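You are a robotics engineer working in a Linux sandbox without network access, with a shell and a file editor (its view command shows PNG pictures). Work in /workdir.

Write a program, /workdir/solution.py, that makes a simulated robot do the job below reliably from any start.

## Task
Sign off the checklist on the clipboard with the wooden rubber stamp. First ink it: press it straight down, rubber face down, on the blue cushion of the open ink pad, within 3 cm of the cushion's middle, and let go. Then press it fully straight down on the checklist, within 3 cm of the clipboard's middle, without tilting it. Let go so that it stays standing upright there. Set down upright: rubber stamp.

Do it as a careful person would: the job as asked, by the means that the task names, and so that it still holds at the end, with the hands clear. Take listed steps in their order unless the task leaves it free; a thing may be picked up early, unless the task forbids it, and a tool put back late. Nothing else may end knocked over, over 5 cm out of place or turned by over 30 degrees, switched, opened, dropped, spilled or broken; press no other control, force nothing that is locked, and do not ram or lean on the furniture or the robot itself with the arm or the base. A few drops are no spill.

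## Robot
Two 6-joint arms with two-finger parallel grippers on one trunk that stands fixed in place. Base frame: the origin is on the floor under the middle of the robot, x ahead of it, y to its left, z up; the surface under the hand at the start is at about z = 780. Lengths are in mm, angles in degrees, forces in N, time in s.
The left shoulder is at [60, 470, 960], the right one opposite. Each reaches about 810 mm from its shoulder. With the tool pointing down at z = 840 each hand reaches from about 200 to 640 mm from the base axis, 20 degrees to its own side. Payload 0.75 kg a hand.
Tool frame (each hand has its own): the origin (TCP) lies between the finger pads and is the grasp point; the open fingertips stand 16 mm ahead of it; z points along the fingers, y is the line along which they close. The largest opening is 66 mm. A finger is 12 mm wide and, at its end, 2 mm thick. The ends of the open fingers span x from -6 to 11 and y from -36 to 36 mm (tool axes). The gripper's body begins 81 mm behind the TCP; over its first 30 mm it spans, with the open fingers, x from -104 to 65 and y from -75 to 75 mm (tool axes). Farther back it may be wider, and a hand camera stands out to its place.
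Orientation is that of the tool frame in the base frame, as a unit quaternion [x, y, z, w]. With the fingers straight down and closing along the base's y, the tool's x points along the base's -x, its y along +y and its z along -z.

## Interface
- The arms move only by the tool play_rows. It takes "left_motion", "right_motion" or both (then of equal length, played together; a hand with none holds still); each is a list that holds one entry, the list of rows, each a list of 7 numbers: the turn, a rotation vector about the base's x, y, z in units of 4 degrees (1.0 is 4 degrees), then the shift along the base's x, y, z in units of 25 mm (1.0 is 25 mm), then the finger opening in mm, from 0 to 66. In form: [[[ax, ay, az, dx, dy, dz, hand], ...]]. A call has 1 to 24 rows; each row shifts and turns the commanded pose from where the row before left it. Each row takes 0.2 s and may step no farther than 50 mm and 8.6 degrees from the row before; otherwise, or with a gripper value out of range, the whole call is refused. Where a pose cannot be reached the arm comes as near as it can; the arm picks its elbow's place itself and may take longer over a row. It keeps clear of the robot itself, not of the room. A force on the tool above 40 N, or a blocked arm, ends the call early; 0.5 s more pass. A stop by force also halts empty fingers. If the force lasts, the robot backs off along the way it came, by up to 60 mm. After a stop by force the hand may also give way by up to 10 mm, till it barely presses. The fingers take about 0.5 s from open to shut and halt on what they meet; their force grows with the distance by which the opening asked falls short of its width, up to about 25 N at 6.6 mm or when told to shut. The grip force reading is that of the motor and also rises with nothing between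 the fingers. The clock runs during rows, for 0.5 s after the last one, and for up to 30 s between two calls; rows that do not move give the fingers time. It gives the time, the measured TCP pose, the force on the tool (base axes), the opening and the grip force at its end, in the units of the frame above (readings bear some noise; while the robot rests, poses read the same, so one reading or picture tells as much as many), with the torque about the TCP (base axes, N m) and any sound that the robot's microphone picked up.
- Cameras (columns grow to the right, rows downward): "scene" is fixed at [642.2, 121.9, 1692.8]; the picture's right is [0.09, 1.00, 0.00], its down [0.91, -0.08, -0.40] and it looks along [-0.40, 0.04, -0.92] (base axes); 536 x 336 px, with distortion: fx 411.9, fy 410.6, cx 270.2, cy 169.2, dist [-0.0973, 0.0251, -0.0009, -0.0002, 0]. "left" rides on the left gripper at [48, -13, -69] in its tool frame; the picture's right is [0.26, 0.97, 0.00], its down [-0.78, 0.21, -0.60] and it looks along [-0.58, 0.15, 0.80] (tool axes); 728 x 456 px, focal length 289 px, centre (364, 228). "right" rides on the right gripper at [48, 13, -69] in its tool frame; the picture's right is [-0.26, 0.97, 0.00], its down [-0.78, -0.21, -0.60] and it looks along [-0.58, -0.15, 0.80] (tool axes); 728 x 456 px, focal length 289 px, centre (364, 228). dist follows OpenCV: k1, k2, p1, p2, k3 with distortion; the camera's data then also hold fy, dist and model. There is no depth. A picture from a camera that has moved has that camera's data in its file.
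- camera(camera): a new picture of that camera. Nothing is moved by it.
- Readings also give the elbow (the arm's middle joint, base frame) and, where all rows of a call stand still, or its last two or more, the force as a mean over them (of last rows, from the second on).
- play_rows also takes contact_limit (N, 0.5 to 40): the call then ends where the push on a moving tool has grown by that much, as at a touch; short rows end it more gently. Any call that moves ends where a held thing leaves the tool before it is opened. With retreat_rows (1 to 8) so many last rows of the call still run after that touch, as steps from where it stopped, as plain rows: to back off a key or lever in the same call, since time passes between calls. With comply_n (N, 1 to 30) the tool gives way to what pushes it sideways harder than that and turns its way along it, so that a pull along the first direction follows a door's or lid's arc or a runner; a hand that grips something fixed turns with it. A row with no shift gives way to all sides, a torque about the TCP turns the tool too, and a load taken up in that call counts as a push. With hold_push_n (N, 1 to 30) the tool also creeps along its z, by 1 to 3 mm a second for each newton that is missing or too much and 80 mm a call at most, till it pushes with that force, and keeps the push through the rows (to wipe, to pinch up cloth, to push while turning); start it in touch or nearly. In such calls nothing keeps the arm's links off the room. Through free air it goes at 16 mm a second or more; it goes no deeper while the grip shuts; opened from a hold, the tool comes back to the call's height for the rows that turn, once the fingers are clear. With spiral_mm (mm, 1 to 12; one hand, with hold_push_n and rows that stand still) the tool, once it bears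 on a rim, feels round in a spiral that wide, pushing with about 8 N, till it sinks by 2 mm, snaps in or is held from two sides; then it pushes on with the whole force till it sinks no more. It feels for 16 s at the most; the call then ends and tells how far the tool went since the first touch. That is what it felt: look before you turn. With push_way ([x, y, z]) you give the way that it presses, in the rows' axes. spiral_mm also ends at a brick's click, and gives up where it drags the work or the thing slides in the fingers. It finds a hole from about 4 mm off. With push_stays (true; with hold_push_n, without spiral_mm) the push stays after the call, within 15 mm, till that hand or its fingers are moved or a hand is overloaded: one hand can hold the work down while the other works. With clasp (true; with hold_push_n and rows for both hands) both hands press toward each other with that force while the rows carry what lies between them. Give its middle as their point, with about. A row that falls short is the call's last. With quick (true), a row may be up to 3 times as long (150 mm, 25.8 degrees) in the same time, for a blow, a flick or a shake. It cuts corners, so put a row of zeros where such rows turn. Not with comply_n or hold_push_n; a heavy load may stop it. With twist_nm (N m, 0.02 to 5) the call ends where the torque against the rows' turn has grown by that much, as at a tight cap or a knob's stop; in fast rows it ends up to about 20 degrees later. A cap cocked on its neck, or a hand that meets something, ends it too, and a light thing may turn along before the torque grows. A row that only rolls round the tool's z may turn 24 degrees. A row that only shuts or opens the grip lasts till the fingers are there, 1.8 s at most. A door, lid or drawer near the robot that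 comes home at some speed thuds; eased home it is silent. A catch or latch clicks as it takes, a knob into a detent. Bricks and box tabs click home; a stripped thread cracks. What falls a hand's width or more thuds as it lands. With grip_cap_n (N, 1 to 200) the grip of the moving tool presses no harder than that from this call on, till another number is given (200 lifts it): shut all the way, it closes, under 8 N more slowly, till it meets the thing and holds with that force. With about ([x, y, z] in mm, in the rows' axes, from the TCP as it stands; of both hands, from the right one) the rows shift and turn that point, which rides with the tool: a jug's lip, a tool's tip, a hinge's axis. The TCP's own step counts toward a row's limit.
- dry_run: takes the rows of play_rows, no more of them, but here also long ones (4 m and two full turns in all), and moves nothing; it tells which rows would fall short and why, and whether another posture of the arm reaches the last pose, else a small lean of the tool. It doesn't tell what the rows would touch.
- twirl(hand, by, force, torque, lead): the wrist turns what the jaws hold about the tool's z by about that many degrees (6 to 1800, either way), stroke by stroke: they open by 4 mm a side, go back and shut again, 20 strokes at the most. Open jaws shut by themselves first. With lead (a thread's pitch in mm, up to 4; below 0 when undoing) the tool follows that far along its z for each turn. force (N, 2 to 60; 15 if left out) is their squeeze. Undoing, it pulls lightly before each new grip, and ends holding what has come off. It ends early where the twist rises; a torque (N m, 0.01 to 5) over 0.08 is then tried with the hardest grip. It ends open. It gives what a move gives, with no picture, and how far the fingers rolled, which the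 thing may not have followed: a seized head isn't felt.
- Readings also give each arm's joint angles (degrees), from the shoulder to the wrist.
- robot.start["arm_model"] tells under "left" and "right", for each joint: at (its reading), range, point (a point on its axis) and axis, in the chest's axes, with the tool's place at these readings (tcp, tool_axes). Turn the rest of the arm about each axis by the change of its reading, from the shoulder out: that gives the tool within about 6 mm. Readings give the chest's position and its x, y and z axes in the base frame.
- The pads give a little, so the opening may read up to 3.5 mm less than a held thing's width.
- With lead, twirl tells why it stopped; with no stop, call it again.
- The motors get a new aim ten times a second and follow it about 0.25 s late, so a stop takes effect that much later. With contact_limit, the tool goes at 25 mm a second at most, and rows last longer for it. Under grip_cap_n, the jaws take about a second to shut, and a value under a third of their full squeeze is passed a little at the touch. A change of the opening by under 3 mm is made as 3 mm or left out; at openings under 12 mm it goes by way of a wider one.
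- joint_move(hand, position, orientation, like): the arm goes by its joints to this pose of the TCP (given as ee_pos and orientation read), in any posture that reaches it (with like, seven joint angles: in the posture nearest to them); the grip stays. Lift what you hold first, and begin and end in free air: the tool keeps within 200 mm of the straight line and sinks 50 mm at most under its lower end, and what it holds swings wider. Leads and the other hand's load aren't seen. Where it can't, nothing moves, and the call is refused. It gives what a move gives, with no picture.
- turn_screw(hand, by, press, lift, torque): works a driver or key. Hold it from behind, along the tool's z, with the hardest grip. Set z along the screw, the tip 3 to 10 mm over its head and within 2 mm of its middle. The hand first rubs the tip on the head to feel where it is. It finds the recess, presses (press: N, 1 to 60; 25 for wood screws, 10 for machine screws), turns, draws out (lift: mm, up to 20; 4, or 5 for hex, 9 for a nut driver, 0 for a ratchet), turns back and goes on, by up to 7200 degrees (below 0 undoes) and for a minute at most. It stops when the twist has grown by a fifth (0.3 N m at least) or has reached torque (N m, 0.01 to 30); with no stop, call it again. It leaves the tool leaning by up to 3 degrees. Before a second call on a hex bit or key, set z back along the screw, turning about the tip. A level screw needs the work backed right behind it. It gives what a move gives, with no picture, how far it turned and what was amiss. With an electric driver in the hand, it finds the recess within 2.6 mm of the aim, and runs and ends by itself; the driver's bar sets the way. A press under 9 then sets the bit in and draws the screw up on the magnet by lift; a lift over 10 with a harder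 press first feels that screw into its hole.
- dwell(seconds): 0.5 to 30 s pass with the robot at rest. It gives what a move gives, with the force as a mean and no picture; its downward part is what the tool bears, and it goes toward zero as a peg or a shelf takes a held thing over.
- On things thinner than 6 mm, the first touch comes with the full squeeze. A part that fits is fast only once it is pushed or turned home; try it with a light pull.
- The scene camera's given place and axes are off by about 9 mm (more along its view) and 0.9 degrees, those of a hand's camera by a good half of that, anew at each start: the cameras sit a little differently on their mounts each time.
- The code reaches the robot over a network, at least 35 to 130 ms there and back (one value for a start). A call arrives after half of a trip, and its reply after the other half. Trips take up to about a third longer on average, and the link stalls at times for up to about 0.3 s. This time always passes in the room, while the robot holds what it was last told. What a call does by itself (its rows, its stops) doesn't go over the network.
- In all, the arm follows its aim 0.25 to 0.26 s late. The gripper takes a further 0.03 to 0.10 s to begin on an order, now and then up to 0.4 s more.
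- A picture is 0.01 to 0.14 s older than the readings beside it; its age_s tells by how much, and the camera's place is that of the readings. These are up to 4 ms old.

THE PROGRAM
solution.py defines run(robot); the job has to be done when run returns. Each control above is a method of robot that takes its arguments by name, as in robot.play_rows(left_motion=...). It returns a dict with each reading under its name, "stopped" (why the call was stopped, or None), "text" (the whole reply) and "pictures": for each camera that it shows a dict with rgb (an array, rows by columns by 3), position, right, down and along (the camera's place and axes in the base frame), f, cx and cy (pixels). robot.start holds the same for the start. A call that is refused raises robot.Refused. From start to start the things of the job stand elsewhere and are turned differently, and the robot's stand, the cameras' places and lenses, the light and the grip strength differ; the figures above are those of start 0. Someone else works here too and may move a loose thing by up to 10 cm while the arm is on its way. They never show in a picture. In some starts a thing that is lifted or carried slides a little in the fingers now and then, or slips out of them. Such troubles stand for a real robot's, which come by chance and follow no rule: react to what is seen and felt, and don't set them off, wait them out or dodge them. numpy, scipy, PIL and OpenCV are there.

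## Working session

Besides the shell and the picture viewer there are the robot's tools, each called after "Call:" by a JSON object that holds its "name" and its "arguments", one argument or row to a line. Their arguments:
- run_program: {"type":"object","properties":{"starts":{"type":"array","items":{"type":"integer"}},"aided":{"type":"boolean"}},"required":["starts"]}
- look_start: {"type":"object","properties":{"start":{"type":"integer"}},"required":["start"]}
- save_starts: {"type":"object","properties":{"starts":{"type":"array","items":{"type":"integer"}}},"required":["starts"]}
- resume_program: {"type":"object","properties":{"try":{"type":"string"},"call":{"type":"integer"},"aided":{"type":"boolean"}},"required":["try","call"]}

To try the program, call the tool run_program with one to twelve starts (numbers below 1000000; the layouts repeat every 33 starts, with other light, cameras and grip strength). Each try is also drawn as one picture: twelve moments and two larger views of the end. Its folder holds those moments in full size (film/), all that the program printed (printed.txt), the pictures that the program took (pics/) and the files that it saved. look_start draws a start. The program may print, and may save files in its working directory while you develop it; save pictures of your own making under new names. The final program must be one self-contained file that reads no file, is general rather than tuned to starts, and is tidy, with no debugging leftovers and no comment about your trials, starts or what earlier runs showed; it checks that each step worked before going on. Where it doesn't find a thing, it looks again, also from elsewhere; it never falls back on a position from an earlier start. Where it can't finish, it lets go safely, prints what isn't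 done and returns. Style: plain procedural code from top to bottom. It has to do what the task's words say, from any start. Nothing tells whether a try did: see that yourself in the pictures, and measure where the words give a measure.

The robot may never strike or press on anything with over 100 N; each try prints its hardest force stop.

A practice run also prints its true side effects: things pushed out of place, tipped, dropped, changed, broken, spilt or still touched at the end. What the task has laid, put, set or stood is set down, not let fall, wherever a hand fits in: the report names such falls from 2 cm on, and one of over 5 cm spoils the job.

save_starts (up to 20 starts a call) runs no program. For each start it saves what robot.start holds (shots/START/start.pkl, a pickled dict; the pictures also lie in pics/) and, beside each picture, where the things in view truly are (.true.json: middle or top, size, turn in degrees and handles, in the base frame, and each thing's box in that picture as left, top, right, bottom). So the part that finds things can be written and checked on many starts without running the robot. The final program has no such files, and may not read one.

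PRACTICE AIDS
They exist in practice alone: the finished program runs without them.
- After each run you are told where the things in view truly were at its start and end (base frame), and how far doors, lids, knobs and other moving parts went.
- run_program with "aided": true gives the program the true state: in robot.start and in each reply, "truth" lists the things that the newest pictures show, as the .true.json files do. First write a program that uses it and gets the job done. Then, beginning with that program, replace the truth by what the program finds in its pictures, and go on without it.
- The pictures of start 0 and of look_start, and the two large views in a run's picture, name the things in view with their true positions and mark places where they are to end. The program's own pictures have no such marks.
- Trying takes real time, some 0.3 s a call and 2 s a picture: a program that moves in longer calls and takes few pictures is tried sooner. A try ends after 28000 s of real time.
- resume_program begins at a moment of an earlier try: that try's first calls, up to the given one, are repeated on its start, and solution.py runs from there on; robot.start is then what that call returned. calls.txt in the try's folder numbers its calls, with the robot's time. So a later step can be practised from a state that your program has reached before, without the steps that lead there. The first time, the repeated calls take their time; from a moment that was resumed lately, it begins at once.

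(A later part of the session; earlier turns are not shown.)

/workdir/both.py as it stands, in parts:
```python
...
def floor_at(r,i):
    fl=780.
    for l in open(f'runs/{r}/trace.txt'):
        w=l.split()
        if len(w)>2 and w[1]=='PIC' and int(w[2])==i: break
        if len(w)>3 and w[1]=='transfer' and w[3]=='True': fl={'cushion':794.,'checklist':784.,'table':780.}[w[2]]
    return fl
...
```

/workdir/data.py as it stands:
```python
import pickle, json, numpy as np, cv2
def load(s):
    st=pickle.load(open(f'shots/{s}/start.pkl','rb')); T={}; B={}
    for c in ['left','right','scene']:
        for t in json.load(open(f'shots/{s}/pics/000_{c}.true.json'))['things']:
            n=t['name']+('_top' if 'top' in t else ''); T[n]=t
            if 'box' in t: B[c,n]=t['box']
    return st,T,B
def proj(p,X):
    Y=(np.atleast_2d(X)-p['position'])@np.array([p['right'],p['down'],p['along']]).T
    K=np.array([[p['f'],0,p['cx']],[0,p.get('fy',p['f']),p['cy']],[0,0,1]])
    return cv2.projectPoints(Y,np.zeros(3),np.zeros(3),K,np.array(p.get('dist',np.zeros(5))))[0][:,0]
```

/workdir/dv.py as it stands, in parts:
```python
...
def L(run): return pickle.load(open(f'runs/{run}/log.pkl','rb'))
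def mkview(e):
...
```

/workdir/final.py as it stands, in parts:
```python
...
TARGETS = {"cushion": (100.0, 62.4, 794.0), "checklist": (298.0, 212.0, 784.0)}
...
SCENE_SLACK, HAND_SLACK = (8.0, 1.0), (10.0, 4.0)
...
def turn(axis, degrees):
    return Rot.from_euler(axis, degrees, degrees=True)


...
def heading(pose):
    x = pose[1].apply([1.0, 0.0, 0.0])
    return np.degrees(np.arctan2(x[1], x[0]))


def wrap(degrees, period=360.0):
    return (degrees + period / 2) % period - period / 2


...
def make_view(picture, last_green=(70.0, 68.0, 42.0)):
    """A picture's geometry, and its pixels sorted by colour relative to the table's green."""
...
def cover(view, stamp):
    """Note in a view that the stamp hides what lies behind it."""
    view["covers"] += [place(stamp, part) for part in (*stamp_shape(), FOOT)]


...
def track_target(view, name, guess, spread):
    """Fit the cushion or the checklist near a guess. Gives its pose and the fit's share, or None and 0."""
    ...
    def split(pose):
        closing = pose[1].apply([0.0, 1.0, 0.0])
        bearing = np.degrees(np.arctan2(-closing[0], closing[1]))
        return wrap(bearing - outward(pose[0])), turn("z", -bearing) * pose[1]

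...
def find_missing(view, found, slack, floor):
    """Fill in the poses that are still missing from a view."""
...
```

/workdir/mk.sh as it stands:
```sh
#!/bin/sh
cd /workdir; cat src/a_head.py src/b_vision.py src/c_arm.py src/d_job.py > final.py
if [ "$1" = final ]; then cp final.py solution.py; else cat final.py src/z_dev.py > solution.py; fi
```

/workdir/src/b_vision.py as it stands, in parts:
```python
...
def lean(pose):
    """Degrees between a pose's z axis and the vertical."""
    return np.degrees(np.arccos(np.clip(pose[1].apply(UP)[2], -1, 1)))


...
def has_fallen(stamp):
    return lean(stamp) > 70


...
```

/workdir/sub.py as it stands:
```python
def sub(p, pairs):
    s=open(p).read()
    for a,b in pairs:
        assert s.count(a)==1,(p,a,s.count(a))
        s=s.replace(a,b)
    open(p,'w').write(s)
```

View /workdir/m.png

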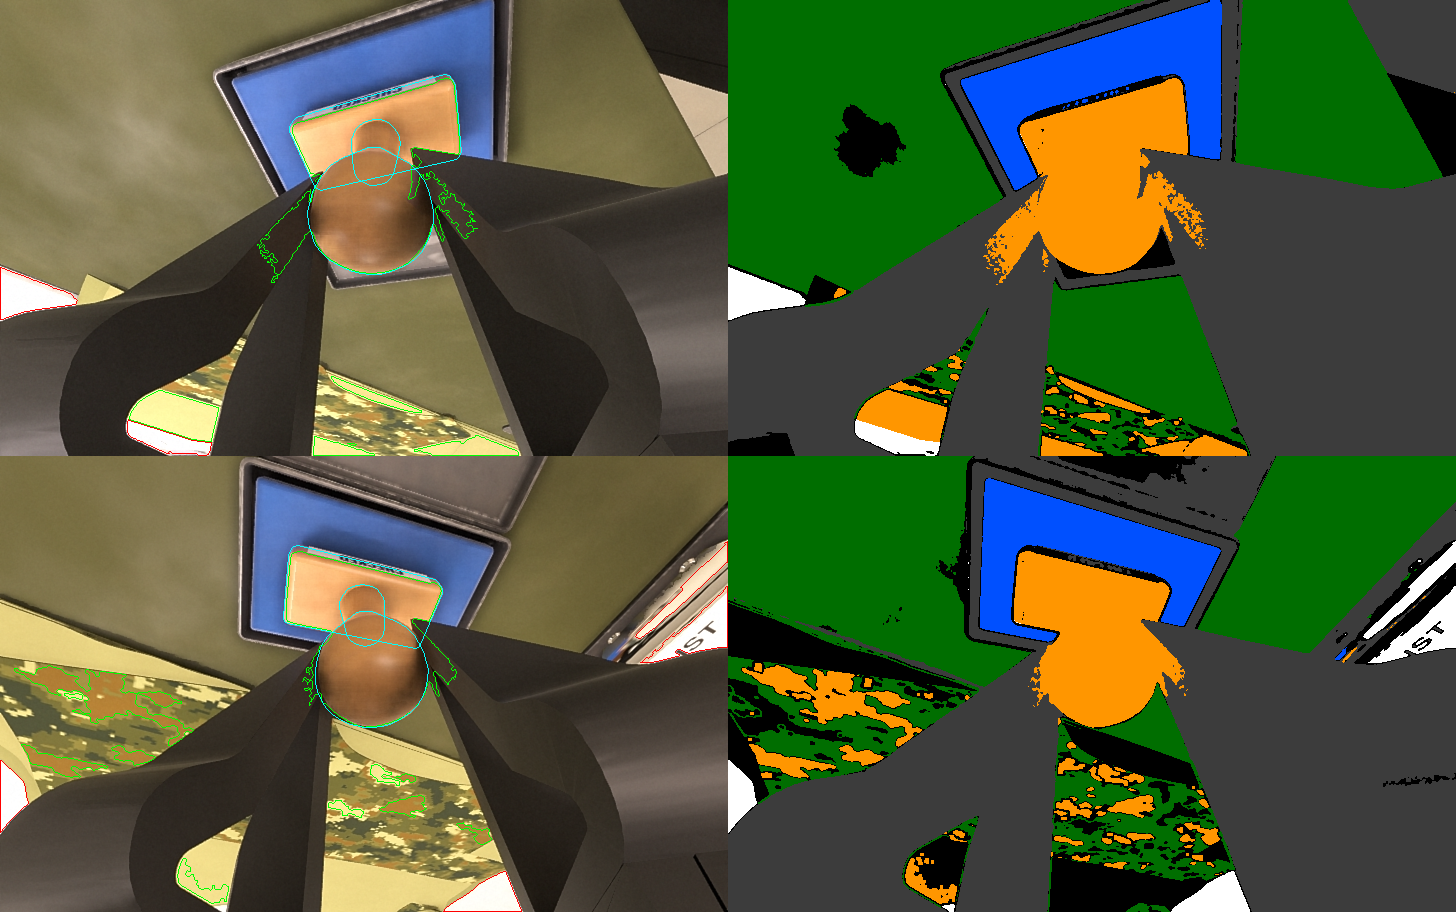

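```bash
cd /workdir && python3 - <<'E'
from sub import sub
sub('src/b_vision.py',[("lean(stamp) > 70","lean(stamp) > 62")])
E
./mk.sh; cat chk.py; (python3 evalscene.py starts 013 > o1.txt &  python3 evalscene.py 014 015 > o2.txt; wait); cat o1.txt o2.txt | python3 chk.py | tail -15; wc -l o1.txt o2.txt
```

```text
import re,sys,numpy as np
n=0
for l in sys.stdin:
    n+=1
    m=re.findall(r'\[(-?\d+), (-?\d+), (-?\d+)\] (-?\d+)',l)
    if len(m)!=3 or 'LYING' in l: print(l.strip()); continue
    a=np.array(m,float)
    if np.abs(a[1,:2]-a[0,:2]).max()>8 or np.abs(a[2,:2]-a[0,:2]).max()>10 or np.abs(a[:,3]).max()>6: print(l.strip())
print(n,'cases')
s9 | [5, 14, -6] -1 | [-1, 14, 1] -3 | [10, 24, -4] 179
s10 | [-3, 22, -4] -1 | [-5, 31, -1] -0 | [-3, 29, 5] 0
s14 | [-17, -1, 0] 1 | [-15, 1, -2] 0 | [-20, 11, 5] 180
s16 | [-8, 2, 1] 1 | [-10, 1, -1] -1 | None
s19 | [-10, 6, -3] -1 | [-12, 8, 0] 0 | [-9, -2, 2] -180
s32 | [3, -7, -2] -0 | [3, -6, 1] 0 | None
40 cases
  40 o1.txt
   0 o2.txt
  40 totalTraceback (most recent call last):
  File "/workdir/evalscene.py", line 22, in <module>
    F=dict.fromkeys(('stamp','cushion','checklist')); v['eye']=np.array(v['eye']); find_missing(v,F,SCENE_SLACK,tp(T,'stamp')[0][2])
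                                                                                                                ~~^^^^^^^^^^^
  File "/workdir/evalscene.py", line 6, in tp
    if name=='stamp': x=t['rubber stamp']; return np.array([*x['centre'][:2],x['foot_top_z'][0]]),turn('z',x['yaw'])
                        ~^^^^^^^^^^^^^^^^
KeyError: 'rubber stamp'
Traceback (most recent call last):
  File "/workdir/evalscene.py", line 22, in <module>
    F=dict.fromkeys(('stamp','cushion','checklist')); v['eye']=np.array(v['eye']); find_missing(v,F,SCENE_SLACK,tp(T,'stamp')[0][2])
                                                                                                                ~~^^^^^^^^^^^
  File "/workdir/evalscene.py", line 6, in tp
    if name=='stamp': x=t['rubber stamp']; return np.array([*x['centre'][:2],x['foot_top_z'][0]]),turn('z',x['yaw'])
                        ~^^^^^^^^^^^^^^^^
KeyError: 'rubber stamp'
```

```bash
cd /workdir && cat > cmpt.py <<'E'
"""target tracking in the hover pictures: previous version against the present one"""
from dv import *
import final, final_025 as old, glob, re
from multiprocessing import Pool
def one(run):
    log=L(run); lines=open(f'runs/{run}/trace.txt').read().split('\n'); out=[]; T={}; err=np.zeros(3)
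    for k,l in enumerate(lines):
        w=l.split()
        if len(w)>3 and w[1]=='find_target' and w[3]!='None':
            m=re.search(r'(\[.*?\]) z(\[.*?\]) yaw (\S+)',l); T[w[2]]=(np.array([*eval(m[1])[:2],TARGETS[w[2]][2]]),turn('z',float(m[3])))
        if len(w)>3 and w[1]=='register_scene': err=np.array(eval(re.search(r'\[.*\]',l)[0]))
        if len(w)>3 and w[1]=='PIC' and k+3<len(lines) and 'square_up' in lines[k+2]:
            e=log[int(w[2])]; name=lines[k+3].split()[2]; m=re.search(r'(\[.*?\]) z(\[.*?\]) yaw (\S+)',lines[k+1]); z=eval(m[2])
            g=(np.array(eval(m[1])),Rot.from_rotvec([-z[1],z[0],0],degrees=True)*turn('z',float(m[3])))
            lev=(T[name][0]+err,Rot.from_rotvec(eval(re.search(r'\[.*\]',lines[k+2])[0]),degrees=True)*T[name][1])
            v=mkview(e); cover(v,g); v0=dict(v); v0.update({k:x for k,x in old.make_view(e['pic']).items() if k in('stamp','checklist')})
            a=old.track_target(v0,name,lev,(6,6,5,.5,.5,.5)); b=track_target(v,name,lev,(6,6,5,.5,.5,.5))
            out.append((run,w[2],name,round(a[1],2),round(b[1],2),None if not(a[0] and b[0]) else round(float(np.hypot(*(a[0][0]-b[0][0])[:2])),1)))
    return out
with Pool() as p: R=sum(p.map(one,[r[5:] for r in sorted(glob.glob('runs/01[345]_*')+glob.glob('runs/025_*'))]),[])
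print(len(R),'old>0.8',sum(r[3]>0.8 for r in R),'new>0.8',sum(r[4]>0.8 for r in R))
for r in R:
    if r[5] is None or r[5]>1.5 or (r[3]>0.8)!=(r[4]>0.8): print(*r)
E
python3 cmpt.py
```

```text
91 old>0.8 80 new>0.8 81
014_start111 17 checklist 0.79 0.81 0.0
014_start119 8 cushion 0 0 None
015_start123 7 cushion 0 0 None
```

```bash
cd /workdir && cat > cmps.py <<'E'
from dv import *
import final, final_019 as old, glob
from data import load
from both import floor_at
from multiprocessing import Pool
def cmp(key,pic,floor):
    out=[]
    F=[]
    for m in (old,final):
        d=dict.fromkeys(('stamp','cushion','checklist')); m.find_missing(m.make_view(pic),d,SCENE_SLACK,floor); F.append(d)
    for n in F[0]:
        a,b=F[0][n],F[1][n]
        if a is None or b is None: out.append(f'{key} {n} old {a is not None} new {b is not None}')
        else:
            d=np.hypot(*(a[0]-b[0])[:2]); y=abs(wrap(heading(a)-heading(b),360 if n=='checklist' else 180))
            if d>2.5 or y>4 or lean(b)>10: out.append(f'{key} {n} {d:.1f} mm {y:.0f} deg lean {lean(b):.0f}')
    return out
def one(a):
    if isinstance(a,int): return cmp(f's{a}',load(a)[0]['pictures']['scene'],780.),1
    log=L(a); idx=[i for i,e in enumerate(log) if e['tag']=='scene']; idx=[idx[0],idx[1],idx[-1]]
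    return sum((cmp(f'{a}:{i}',log[i]['pic'],floor_at(a,i)) for i in idx),[]),3
if __name__=='__main__':
    with Pool() as p: R=p.map(one,list(range(40))+[r[5:] for r in sorted(glob.glob('runs/01[345]_*'))],1)
    print(sum(r[1] for r in R),'pictures'); print('\n'.join(sum((r[0] for r in R),[])))
E
time python3 cmps.py
```

```text
148 pictures
s16 checklist old False new False
s19 checklist old False new True
s21 stamp 2.5 mm 3 deg lean 0
s32 checklist old False new False
015_start129:10 stamp 1.7 mm 5 deg lean 0
real	2m40.757s
user	5m11.040s
sys	0m2.042s
```

```bash
cd /workdir && ./mk.sh && awk 'length>112{print FILENAME": "FNR": "length}' src/[a-d]*.py; python3 -m pyflakes final.py 2>&1 | head; sed -n '/^def on_edge/,/^def fit/p' src/b_vision.py; sed -n '/^def has_fallen/,$p' src/b_vision.py; sed -n '/^def play/,/^def holds/p' src/c_arm.py
```

```text
python3.13: No module named pyflakes
def on_edge(view, contour):
    """A contour's pixels, each moved across it to where the colour changes fastest, and which are sharp."""
    along = np.roll(contour, -2, axis=0) - np.roll(contour, 2, axis=0)
    outward = along[:, ::-1] * [-1, 1] / (np.linalg.norm(along, axis=1, keepdims=True) + 1e-6)
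    probes = (contour[:, None] + np.arange(-1, 2.3, 0.2)[:, None] * outward[:, None]).astype(np.float32)
    contrast = cv2.remap(view["contrast"], probes, None, cv2.INTER_CUBIC)
    sharp = contrast.max(axis=1) > SHARP * np.percentile(contrast.max(axis=1), 80)
    return probes[np.arange(len(contour)), contrast.argmax(axis=1)], sharp


def outline(view, contours, hidden=None, most=300):
    """Rays along contours, but not at the picture's border, at the fingers or where hidden."""
    usable = np.pad(np.ones_like(view["table"])[3:-3, 3:-3], 3)
    if hidden is not None:
        usable &= ~hidden
    pixels = []
    for contour in contours:
        edge, sharp = on_edge(view, contour)
        pixels += list(edge[sharp & usable[contour[:, 1], contour[:, 0]]])
    if not pixels:
        return np.zeros((0, 3))
    way = rays(view, pixels)
    way = way[miss(view, view["covers"], way) > 2.5]
    return way[::len(way) // most + 1]


def fit(view, shape, way, guess, spread, widths, pivot=(0, 0, 0), inside_weight=1.0):
def has_fallen(stamp):
    return lean(stamp) > 62


def track_stamp(view, guess, spread):
    """Fit the stamp near a guess. Gives its pose and the fit's share, or None and 0.

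    The label is left out, and so is all the foot of a fallen stamp, as it shows rubber and ink.
    """
    shape = stamp_shape()
    parts = [place(guess, part) for part in shape]
    contours = [c for c in wood_patches(view) if np.median(miss(view, parts, rays(view, c))) < 15]
    way, pose = outline(view, contours), guess
    for widths in ((12, 6), (6, 3, 1.5)):
        facing = np.sign(relative(pose, (view["eye"], pose[1]))[0][1])
        left_out = FOOT if has_fallen(guess) else LABEL * [1, facing, 1]
        plain = way[miss(view, [place(pose, left_out)], way) > 0]
        if len(plain) < 20:
            return None, 0
        pose, share = fit(view, shape, plain, pose, spread, widths, KNOB, inside_weight=0.5)
    wooden = shape[1:] if has_fallen(guess) else shape
    return (pose, share) if share > 0.4 and shows(view, "stamp", wooden, pose) > 0.7 else (None, 0)


def stamp_patches(view, floor, least_area):
    """For each patch that may be the stamp: the ray through its middle, and those along its outline."""
    patches = []
    for contour in wood_patches(view):
        moments = cv2.moments(contour)
        sight = rays(view, [[moments["m10"] / moments["m00"], moments["m01"] / moments["m00"]]])
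        spot = on_plane(view, sight, floor + MIDDLE[2])[0]
        area = moments["m00"] * (np.linalg.norm(spot - view["eye"]) / view["lens"][0, 0]) ** 2
        left, top, wide, high = cv2.boundingRect(contour)
        lit = view["lit wood"][top:top + high, left:left + wide].sum() / moments["m00"]
        way = outline(view, [contour])
        if in_work_area(spot)[0] and least_area < area < 12000 and lit > 0.2 and len(way) > 25:
            patches.append((sight, way))
    return patches


def find_stamp(view, slack, floor):
    """The pose of the stamp where it stands, or else lies, at about a height; or None."""
    shape, spread = stamp_shape(), (30, 30, slack[0], slack[1], slack[1], 30)
    standing = [(turn("z", yaw), MIDDLE[2]) for yaw in range(0, 180, 45)]
    lying = [(turn("z", yaw) * rest, height) for yaw in range(0, 360, 45)
             for rest, height in ((turn("x", 90), 15.5), (turn("y", 106), 20.5))]
    best, best_share = None, 0.5
    for rests, least_area, least_share in ((standing, 900, 0.5), (lying, 500, 0.75)):
        if best_share > 0.65:
            break
        for (sight, way), (rest, height) in product(stamp_patches(view, floor, least_area), rests):
            guess = (on_plane(view, sight, floor + height)[0] - rest.apply(MIDDLE), rest)
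            whole, whole_share = fit(view, shape, way, guess, spread, (12, 6, 3, 1.5), MIDDLE)
            pose, share = track_stamp(view, whole, spread)
            if whole_share > share and shows(view, "stamp", shape, whole) > 0.75:
                pose, share = whole, whole_share
            if share > max(best_share, least_share) and abs(pose[0][2] - guess[0][2]) < 4 * slack[0]:
                best, best_share = pose, share
    return best
def play(bot, hand, poses, **options):
    """Move the arm's aim by the steps between poses. False if the robot stopped or refused it."""
    rows = [[*((b[1] * a[1].inv()).as_rotvec(degrees=True) / 4).tolist(),
             *((b[0] - a[0]) / 25).tolist(), bot["opening"][hand]] for a, b in zip(poses, poses[1:])]
    for first in range(0, len(rows), 24):
        try:
            bot["read"] = bot["robot"].play_rows(**{hand + "_motion": [rows[first:first + 24]]}, **options)
        except bot["robot"].Refused:
            return False
        if bot["read"]["stopped"]:
            return False
    return True


def holds_stamp(bot, hand):
```

```bash
cd /workdir && sed -n '/^def plan_pinch/,/^def tool_for/p;/^def stand_up/,$p' src/d_job.py
```

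```text
def plan_pinch(stamp):
    """The easiest hand and grip for lifting the fallen stamp so that it can swing, or None."""
    plans = []
    for hand, side, tilt, roll in product(HANDS, (1, -1), range(-20, 45, 5), range(-20, 25, 5)):
        x, y, _ = side * stamp[1].apply(UP)
        rot = turn("z", np.degrees(np.arctan2(y, x))) * turn("x", roll) * tool_rot(0, tilt)
        grip = grip_pose(stamp, rot)
        cost = strain(hand, grip) + strain(hand, viewing_pose(grip))
        cost += abs(tilt + side * HANGING - 20) + 2 * abs(roll)
        if np.isfinite(cost):
            plans.append({"cost": cost, "hand": hand, "stamp": stamp, "grip": grip})
    return min(plans, key=lambda plan: plan["cost"], default=None)


def free_spot(view, points):
    """A roomy patch of bare table that is as near as can be to all the points, or None."""
    cell = 5.0
    x, y = np.meshgrid(np.arange(*WORK_X, cell), np.arange(*WORK_Y, cell))
    grid = np.c_[x.ravel(), y.ravel(), np.full(x.size, TABLE_Z)]
    bare = sample(view, view["table"], grid).reshape(x.shape).astype(np.uint8)
    bare = cv2.medianBlur(bare, 3)
    room = cell * cv2.distanceTransform(np.pad(bare, 1), cv2.DIST_L2, 5)[1:-1, 1:-1].ravel()
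    reach = np.max([np.linalg.norm(grid - point, axis=1) for point in points], axis=0)
    best = np.argmin(np.where(room > 50, reach - 1.5 * np.minimum(room, 70), np.inf))
    return grid[best] if room[best] > 50 else None


# ---------------------------------------------------------------- handling the stamp

def survey_error(plan, stamp):
    """How far from its surveyed place a hand sees the stamp."""
    return (place(stamp, KNOB) - place(plan["stamp"], KNOB)) * [1, 1, 0]


def register_scene(bot, error):
    """Correct the scene camera's place by an error that a hand saw. False if it is too large for that."""
    mount = bot["mount"]["scene"]
    credible = bool(np.linalg.norm(error) < (20 if mount["known"] else 55))
    mount.update(error=(mount["error"] + error) * credible, known=credible)
    return credible


def pick_up(bot, plan):
    """Steer the fingers round the knob and shut them. Gives the pose in which the stamp was, or None."""
    hand, rot = plan["hand"], plan["grip"][1]
    viewpoint = viewing_pose(plan["grip"])
    rise_to(bot, hand, CLEAR_Z)
    move(bot, hand, shifted(viewpoint, UP * max(CLEAR_Z + 20 - viewpoint[0][2], 0)), within=20, pace=35)
    if not calibrate(bot, hand):
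        return None
    move(bot, hand, viewpoint, within=12)
    stamp = find_stamp(look(bot, hand), HAND_SLACK, bot["floor"])
    if stamp is None:
        return None
    if degrees_apart(stamp, plan["stamp"]) > 90:  # the block looks the same from both sides
        stamp = (stamp[0], stamp[1] * turn("z", 180))
    askew = lean(relative(plan["stamp"], stamp)) if has_fallen(stamp) else degrees_apart(stamp, plan["stamp"])
    if np.linalg.norm(survey_error(plan, stamp)) > 60 or askew > 25:
        bot["fallen"] = stamp if has_fallen(stamp) else None
        return None
    if has_fallen(stamp):  # down at the table, wide fingers might land on its neighbours
        set_fingers(bot, hand, NARROW)
    for back in (45, 0, 0, 0, 0):
        grip = grip_pose(stamp, rot)
        if not move(bot, hand, shifted(grip, -back * rot.apply(UP)), within=5 if back else 1.5, pace=12):
            return None
        view = look(bot, hand)
        stamp, _ = track_stamp(view, stamp, (6, 6, 6, 3, 3, 5))
        if stamp is None:
            return None
        off = np.abs(relative(view["tool"], grip_pose(stamp, rot))[0])
        if np.all(off < [2.0, 2.5, 4.0]):
            break
    if np.any(off > [4.0, 6.0, 7.0]) or not register_scene(bot, survey_error(plan, stamp)):
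        return None
    bot["held"] = relative(view["tool"], stamp)
    set_fingers(bot, hand, SHUT)
    return stamp if holds_stamp(bot, hand) and look_holding(bot, hand) else None


def look_holding(bot, hand, spins=(0,)):
    """A view in which the held stamp is measured anew, as it may slide; None if it is not there."""
    view = look(bot, hand)
    stamp, share = track_stamp(view, compose(view["tool"], bot["held"]), (1, 1, 1, 1, 1, 1))
    for swing, spin in product((0, 20, -20), spins):
        position, rot = compose(view["tool"], compose((np.zeros(3), turn("y", swing)), bot["held"]))
        slid, slid_share = track_stamp(view, (position, rot * turn("z", spin)), (5, 5, 5, 6, 6, 6))
        if slid_share > share + 0.07:
            stamp, share = slid, slid_share
    if stamp is None:
        return None
    bot["held"] = relative(view["tool"], stamp)
    cover(view, stamp)
    return view


def tool_for(bot, stamp):
def stand_up(bot, plan, surveyed):
    """Lift the fallen stamp so lightly by its knob that its foot swings down, and stand it on the table."""
    hand = plan["hand"]
    wait(bot, hand, grip_cap_n=LIGHT_GRIP_N)
    fallen = pick_up(bot, plan)
    taken = tool_pose(bot, hand)
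    if fallen is not None:
        move(bot, hand, shifted(taken, (CARRY_Z - taken[0][2]) * UP), pace=5)
    wait(bot, hand, grip_cap_n=FULL_GRIP_N)
    if holds_stamp(bot, hand):
        side = np.sign(bot["held"][1].apply(UP)[0])
        swing = turn("y", side * (lean(plan["stamp"]) - HANGING))
        bot["held"] = compose((np.zeros(3), swing), bot["held"])
        spot = free_spot(surveyed, [0.85 * taken[0] + 0.15 * SHOULDER[hand]])
        if look_holding(bot, hand, spins=(0, 90)) and spot is not None:
            ends = [(spot, turn("z", yaw)) for yaw in range(0, 360, 15)]
            costs = [strain(hand, tool_for(bot, end)) + degrees_apart(taken, tool_for(bot, end)) / 20
                     for end in ends]
            if np.isfinite(min(costs)):
                line_up(bot, hand, ends[np.argmin(costs)], "table", None)
        press_down(bot, hand, compose(tool_pose(bot, hand), bot["held"])[0][2] - TABLE_Z, TOUCH_N)
    bot["floor"] = TABLE_Z
    let_go(bot, hand)


def stands_on(stamp, target, name):
    """Whether the stamp stands upright near the target's middle."""
    there = relative(target, stamp)
    return bool(np.hypot(*there[0][:2]) < ACCEPTED[name] and lean(there) < 10)


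def stamp_on(bot, name):
    """Press the stamp on a target and leave it standing there. True once that is seen."""
    pressed, failed = False, []
    for attempts_left in reversed(range(ATTEMPTS + 1)):
        stamp, target, view = survey(bot, name)
        if stamp is None or target is None:
            print("Cannot find the", "stamp." if stamp is None else name + ".")
            return False
        if pressed and stands_on(stamp, target, name):
            return True
        if not attempts_left:
            return False
        if has_fallen(stamp):
            pressed, plan = False, plan_pinch(stamp)
            if plan is None:
                print("The stamp has fallen over where no arm can take it.")
                return False
            stand_up(bot, plan, view)
            continue
        stamp, target = settled(stamp, bot["floor"]), settled(target, TARGETS[name][2])
        if len(failed) >= 3:
            plan = None
        elif name == "cushion":
            plan = plan_transfer(stamp, target[0], failed, yaw=heading(target))
        else:
            plan = plan_transfer(stamp, target[0], failed, leeway=15.0)
        pressed = plan is not None and transfer(bot, plan, name, target, view)

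        # Where no grip reaches both places, stand the stamp between the arms and take it anew.
        if plan is None:
            spot = free_spot(view, SHOULDER.values())
            plan = None if spot is None else plan_transfer(stamp, spot, failed)
            if plan is None:
                print("No arm can take the stamp toward the", name + ".")
                return False
            if transfer(bot, plan, "table", plan["end"], view):
                failed = []
                continue
        if not pressed:
            failed.append(plan)


def run(robot):
    bot = {"robot": robot, "read": robot.start, "opening": dict.fromkeys(HANDS, OPEN),
           "floor": TABLE_Z, "green": {}, "mount": {}}
    for camera, picture in robot.start["pictures"].items():
        view = make_view(picture)
        bot["green"][camera] = view["green"]
        bot["mount"][camera] = {"error": np.zeros(3), "known": False}
        if camera in HANDS:
            position, rot = tool_pose(bot, camera)
            bot["mount"][camera].update(given=rot.inv().apply(view["eye"] - position),
                                        axes=rot.inv().apply(view["axes"]))
    if not stamp_on(bot, "cushion"):
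        print("Not done: the stamp is not inked, and the checklist is not stamped.")
    elif not stamp_on(bot, "checklist"):
        print("Not done: the stamp is inked, but does not stand pressed on the checklist.")
    else:
        print("Done: the stamp was inked and stands on the checklist.")
    for hand in HANDS:
        park(bot, hand)
```

```bash
cd /workdir && cat mk.sh && wc -l src/*.py && cat src/d_job.py
```

```text
#!/bin/sh
cd /workdir; cat src/a_head.py src/b_vision.py src/c_arm.py src/d_job.py > final.py
if [ "$1" = final ]; then cp final.py solution.py; else cat final.py src/z_dev.py > solution.py; fi
   60 src/a_head.py
  394 src/b_vision.py
  213 src/c_arm.py
  338 src/d_job.py
   61 src/x_exp.py
   24 src/y_slip.py
   70 src/z_dev.py
 1160 total


# ---------------------------------------------------------------- planning

def grip_pose(stamp, rot):
    """Where a tool of this orientation takes the knob, with its tips off the table."""
    return place(stamp, KNOB) - rot.apply(GRIP_POINT + 7 * has_fallen(stamp) * UP), rot


def viewing_pose(grip):
    return place(grip, [30.0, 0.0, -90.0]), grip[1]


def settled(pose, height):
    """An upright thing's pose without the tilt and the height error that a camera's view adds."""
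    return np.array([*pose[0][:2], height]), turn("z", heading(pose))


def plan_transfer(stamp, spot, failed, yaw=None, leeway=0.0):
    """The easiest hand and grip for standing the stamp on a spot, or None if there is none.

    Grips like those of the failed plans count as harder. yaw is the wanted heading of the
    block there; leeway says how far short of the spot it may stand when the reach is long.
    """
    best = None
    yaws = np.arange(0, 360, 15) if yaw is None else yaw + np.array([0, 180, -12, 12, 168, 192])
    for hand in HANDS:
        way = (spot - SHOULDER[hand]) * [1, 1, 0]
        short = -way / np.linalg.norm(way) * np.clip(np.linalg.norm(way) - 690, 0, leeway)
        for tilt in range(0, MAX_TILT + 1, 5):
            if best is not None and best["cost"] < tilt:
                break
            for bearing in range(0, 360, 15):
                hold = tool_rot(bearing, tilt)
                grip = grip_pose(stamp, stamp[1] * hold)
                alike = sum(old["hand"] == hand and degrees_apart(old["grip"], grip) < 20 for old in failed)
                cost = tilt + strain(hand, grip) + 12 * alike
                if not np.isfinite(cost) or not np.isfinite(strain(hand, viewing_pose(grip))):
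                    continue
                for end_yaw in yaws:
                    end = grip_pose((spot + short, turn("z", end_yaw)), turn("z", end_yaw) * hold)
                    total = cost + strain(hand, end) + degrees_apart(grip, end) / 20
                    total += 0 if yaw is None else abs(wrap(end_yaw - yaw, 180)) / 2
                    if not np.isfinite(total) or (best is not None and total >= best["cost"]):
                        continue
                    carried = route(hand, shifted(grip, 35 * UP), shifted(end, 35 * UP), 8)
                    if all(np.isfinite(strain(hand, pose)) for pose in carried):
                        best = {"cost": total, "hand": hand, "stamp": stamp, "grip": grip,
                                "end": (spot + short, turn("z", end_yaw))}
    return best


def plan_pinch(stamp):
    """The easiest hand and grip for lifting the fallen stamp so that it can swing, or None."""
    plans = []
    for hand, side, tilt, roll in product(HANDS, (1, -1), range(-20, 45, 5), range(-20, 25, 5)):
        x, y, _ = side * stamp[1].apply(UP)
        rot = turn("z", np.degrees(np.arctan2(y, x))) * turn("x", roll) * tool_rot(0, tilt)
        grip = grip_pose(stamp, rot)
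        cost = strain(hand, grip) + strain(hand, viewing_pose(grip))
        cost += abs(tilt + side * HANGING - 20) + 2 * abs(roll)
        if np.isfinite(cost):
            plans.append({"cost": cost, "hand": hand, "stamp": stamp, "grip": grip})
    return min(plans, key=lambda plan: plan["cost"], default=None)


def free_spot(view, points):
    """A roomy patch of bare table that is as near as can be to all the points, or None."""
    cell = 5.0
    x, y = np.meshgrid(np.arange(*WORK_X, cell), np.arange(*WORK_Y, cell))
    grid = np.c_[x.ravel(), y.ravel(), np.full(x.size, TABLE_Z)]
    bare = sample(view, view["table"], grid).reshape(x.shape).astype(np.uint8)
    bare = cv2.medianBlur(bare, 3)
    room = cell * cv2.distanceTransform(np.pad(bare, 1), cv2.DIST_L2, 5)[1:-1, 1:-1].ravel()
    reach = np.max([np.linalg.norm(grid - point, axis=1) for point in points], axis=0)
    best = np.argmin(np.where(room > 50, reach - 1.5 * np.minimum(room, 70), np.inf))
    return grid[best] if room[best] > 50 else None


# ---------------------------------------------------------------- handling the stamp

def survey_error(plan, stamp):
    """How far from its surveyed place a hand sees the stamp."""
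    return (place(stamp, KNOB) - place(plan["stamp"], KNOB)) * [1, 1, 0]


def register_scene(bot, error):
    """Correct the scene camera's place by an error that a hand saw. False if it is too large for that."""
    mount = bot["mount"]["scene"]
    credible = bool(np.linalg.norm(error) < (20 if mount["known"] else 55))
    mount.update(error=(mount["error"] + error) * credible, known=credible)
    return credible


def pick_up(bot, plan):
    """Steer the fingers round the knob and shut them. Gives the pose in which the stamp was, or None."""
    hand, rot = plan["hand"], plan["grip"][1]
    viewpoint = viewing_pose(plan["grip"])
    rise_to(bot, hand, CLEAR_Z)
    move(bot, hand, shifted(viewpoint, UP * max(CLEAR_Z + 20 - viewpoint[0][2], 0)), within=20, pace=35)
    if not calibrate(bot, hand):
        return None
    move(bot, hand, viewpoint, within=12)
    stamp = find_stamp(look(bot, hand), HAND_SLACK, bot["floor"])
    if stamp is None:
        return None
    if degrees_apart(stamp, plan["stamp"]) > 90:  # the block looks the same from both sides
        stamp = (stamp[0], stamp[1] * turn("z", 180))
    askew = lean(relative(plan["stamp"], stamp)) if has_fallen(stamp) else degrees_apart(stamp, plan["stamp"])
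    if np.linalg.norm(survey_error(plan, stamp)) > 60 or askew > 25:
        bot["fallen"] = stamp if has_fallen(stamp) else None
        return None
    if has_fallen(stamp):  # down at the table, wide fingers might land on its neighbours
        set_fingers(bot, hand, NARROW)
    for back in (45, 0, 0, 0, 0):
        grip = grip_pose(stamp, rot)
        if not move(bot, hand, shifted(grip, -back * rot.apply(UP)), within=5 if back else 1.5, pace=12):
            return None
        view = look(bot, hand)
        stamp, _ = track_stamp(view, stamp, (6, 6, 6, 3, 3, 5))
        if stamp is None:
            return None
        off = np.abs(relative(view["tool"], grip_pose(stamp, rot))[0])
        if np.all(off < [2.0, 2.5, 4.0]):
            break
    if np.any(off > [4.0, 6.0, 7.0]) or not register_scene(bot, survey_error(plan, stamp)):
        return None
    bot["held"] = relative(view["tool"], stamp)
    set_fingers(bot, hand, SHUT)
    return stamp if holds_stamp(bot, hand) and look_holding(bot, hand) else None


def look_holding(bot, hand, spins=(0,)):
    """A view in which the held stamp is measured anew, as it may slide; None if it is not there."""
    view = look(bot, hand)
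    stamp, share = track_stamp(view, compose(view["tool"], bot["held"]), (1, 1, 1, 1, 1, 1))
    for swing, spin in product((0, 20, -20), spins):
        position, rot = compose(view["tool"], compose((np.zeros(3), turn("y", swing)), bot["held"]))
        slid, slid_share = track_stamp(view, (position, rot * turn("z", spin)), (5, 5, 5, 6, 6, 6))
        if slid_share > share + 0.07:
            stamp, share = slid, slid_share
    if stamp is None:
        return None
    bot["held"] = relative(view["tool"], stamp)
    cover(view, stamp)
    return view


def tool_for(bot, stamp):
    """The tool pose that puts the held stamp at a pose."""
    return compose(stamp, relative(bot["held"], (np.zeros(3), Rot.identity())))


def line_up(bot, hand, spot, name, target):
    """Bring the rubber face level and close over a spot on a target. Gives the gap left, or None."""
    for gap in (FIRST_HOVER, *[HOVER] * 5):
        goal = tool_for(bot, shifted(spot, gap * UP))
        if np.linalg.norm(wrist_offset(hand, goal)) > MAX_SPAN + 12:
            return None
        if not move(bot, hand, goal, within=2.5 if gap == HOVER else 8, pace=18):
            return None
        view = look_holding(bot, hand)
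        if view is None:
            return None
        if name in TARGETS and gap > HOVER:
            level = square_up(view, name, target)
            seen, share = track_target(view, name, level, (6, 6, 5, 0.5, 0.5, 0.5))
            shift = np.clip(seen[0] - target[0], -12, 12) * [1, 1, 0] if share > 0.8 else 0
            spot = (spot[0] + shift, level[1] * target[1].inv() * spot[1])
        there = relative(spot, compose(view["tool"], bot["held"]))
        if np.hypot(*there[0][:2]) < 4 and lean(there) < 2 and gap == HOVER:
            break
    if name != "checklist" and shows(view, name, footprint_shape(), spot) < 0.8:
        return None
    return there[0][2] if np.hypot(*there[0][:2]) < 9 and lean(there) < 5 else None


def press_down(bot, hand, gap, force):
    """Lower the stamp straight down till it bears with a force, then take that force off."""
    anchor, free_air, steps_back, pressed = tool_pose(bot, hand), FRICTION_N, [], False
    for _ in range(40):
        now = tool_pose(bot, hand)
        aim = (np.array([*(anchor[0][:2] + now[0][:2]) / 2, now[0][2] - 4]), anchor[1])
        stopped = not play(bot, hand, [now, aim])
        if not holds_stamp(bot, hand):
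            return False
        if stopped:  # the robot has backed off, so come down again more gently
            steps_back, force = [], max(force / 2, TOUCH_N)
            continue
        steps_back.insert(0, [aim, now])
        height, push = tool_pose(bot, hand)[0][2], bot["read"][hand + "_force"][2]
        depth = anchor[0][2] - height
        if now[0][2] - height > 2.8 and depth < gap:
            free_air = push
        if depth > gap - 10 and push > free_air + (force if depth < gap + 16 else 2):
            pressed = push > free_air + force / 2
            break
    wait(bot, hand)
    lowest = tool_pose(bot, hand)[0][2]
    for step in steps_back:
        play(bot, hand, step)
        if bot["read"][hand + "_force"][2] < FRICTION_N / 2 or tool_pose(bot, hand)[0][2] > lowest + 0.7:
            break
    return pressed and holds_stamp(bot, hand)


def let_go(bot, hand):
    """Open the fingers and lift them straight off the knob."""
    set_fingers(bot, hand, OPEN)
    move(bot, hand, shifted(tool_pose(bot, hand), 50 * UP), within=12, pace=10)


def put_back(bot, hand, origin):
    """Set the held stamp down again at the pose where it was taken."""
    rise_to(bot, hand, CARRY_Z)
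    above = tool_for(bot, origin)
    move(bot, hand, shifted(above, (CARRY_Z - above[0][2]) * UP), pace=18)
    if holds_stamp(bot, hand):
        look_holding(bot, hand)
        down = tool_for(bot, origin)
        move(bot, hand, shifted(down, HOVER * UP), within=3, pace=10)
        press_down(bot, hand, tool_pose(bot, hand)[0][2] - down[0][2], TOUCH_N)


def transfer(bot, plan, name, target, surveyed):
    """Carry the stamp to its place and press it down, or else put it back. True if it was pressed."""
    hand, pressed = plan["hand"], False
    origin = pick_up(bot, plan)
    if origin is not None:
        # The standing stamp shows how places and the level appear to this arm.
        slope = origin[1] * turn("z", -heading(origin)) if lean(origin) < 8 else Rot.identity()
        spot, target = ((p[0] + survey_error(plan, origin), slope * p[1]) for p in (plan["end"], target))
        taken, gap = tool_pose(bot, hand), None
        if move(bot, hand, shifted(taken, (CARRY_Z - taken[0][2]) * UP), pace=10):
            gap = line_up(bot, hand, spot, name, target)
        if name == "checklist" and has_moved(name, surveyed, look(bot, "scene")):
            gap = None
        if gap is not None:
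            pressed = press_down(bot, hand, gap, PRESS_N if name in TARGETS else TOUCH_N)
            bot["floor"] = target[0][2]
        elif holds_stamp(bot, hand):
            put_back(bot, hand, origin)
    let_go(bot, hand)
    return pressed


def stand_up(bot, plan, surveyed):
    """Lift the fallen stamp so lightly by its knob that its foot swings down, and stand it on the table."""
    hand = plan["hand"]
    wait(bot, hand, grip_cap_n=LIGHT_GRIP_N)
    fallen = pick_up(bot, plan)
    taken = tool_pose(bot, hand)
    if fallen is not None:
        move(bot, hand, shifted(taken, (CARRY_Z - taken[0][2]) * UP), pace=5)
    wait(bot, hand, grip_cap_n=FULL_GRIP_N)
    if holds_stamp(bot, hand):
        side = np.sign(bot["held"][1].apply(UP)[0])
        swing = turn("y", side * (lean(plan["stamp"]) - HANGING))
        bot["held"] = compose((np.zeros(3), swing), bot["held"])
        spot = free_spot(surveyed, [0.85 * taken[0] + 0.15 * SHOULDER[hand]])
        if look_holding(bot, hand, spins=(0, 90)) and spot is not None:
            ends = [(spot, turn("z", yaw)) for yaw in range(0, 360, 15)]
            costs = [strain(hand, tool_for(bot, end)) + degrees_apart(taken, tool_for(bot, end)) / 20
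                     for end in ends]
            if np.isfinite(min(costs)):
                line_up(bot, hand, ends[np.argmin(costs)], "table", None)
        press_down(bot, hand, compose(tool_pose(bot, hand), bot["held"])[0][2] - TABLE_Z, TOUCH_N)
    bot["floor"] = TABLE_Z
    let_go(bot, hand)


def stands_on(stamp, target, name):
    """Whether the stamp stands upright near the target's middle."""
    there = relative(target, stamp)
    return bool(np.hypot(*there[0][:2]) < ACCEPTED[name] and lean(there) < 10)


def stamp_on(bot, name):
    """Press the stamp on a target and leave it standing there. True once that is seen."""
    pressed, failed = False, []
    for attempts_left in reversed(range(ATTEMPTS + 1)):
        stamp, target, view = survey(bot, name)
        if stamp is None or target is None:
            print("Cannot find the", "stamp." if stamp is None else name + ".")
            return False
        if pressed and stands_on(stamp, target, name):
            return True
        if not attempts_left:
            return False
        if has_fallen(stamp):
            pressed, plan = False, plan_pinch(stamp)
            if plan is None:
                print("The stamp has fallen over where no arm can take it.")
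                return False
            stand_up(bot, plan, view)
            continue
        stamp, target = settled(stamp, bot["floor"]), settled(target, TARGETS[name][2])
        if len(failed) >= 3:
            plan = None
        elif name == "cushion":
            plan = plan_transfer(stamp, target[0], failed, yaw=heading(target))
        else:
            plan = plan_transfer(stamp, target[0], failed, leeway=15.0)
        pressed = plan is not None and transfer(bot, plan, name, target, view)

        # Where no grip reaches both places, stand the stamp between the arms and take it anew.
        if plan is None:
            spot = free_spot(view, SHOULDER.values())
            plan = None if spot is None else plan_transfer(stamp, spot, failed)
            if plan is None:
                print("No arm can take the stamp toward the", name + ".")
                return False
            if transfer(bot, plan, "table", plan["end"], view):
                failed = []
                continue
        if not pressed:
            failed.append(plan)


def run(robot):
    bot = {"robot": robot, "read": robot.start, "opening": dict.fromkeys(HANDS, OPEN),
           "floor": TABLE_Z, "green": {}, "mount": {}}
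    for camera, picture in robot.start["pictures"].items():
        view = make_view(picture)
        bot["green"][camera] = view["green"]
        bot["mount"][camera] = {"error": np.zeros(3), "known": False}
        if camera in HANDS:
            position, rot = tool_pose(bot, camera)
            bot["mount"][camera].update(given=rot.inv().apply(view["eye"] - position),
                                        axes=rot.inv().apply(view["axes"]))
    if not stamp_on(bot, "cushion"):
        print("Not done: the stamp is not inked, and the checklist is not stamped.")
    elif not stamp_on(bot, "checklist"):
        print("Not done: the stamp is inked, but does not stand pressed on the checklist.")
    else:
        print("Done: the stamp was inked and stands on the checklist.")
    for hand in HANDS:
        park(bot, hand)
```

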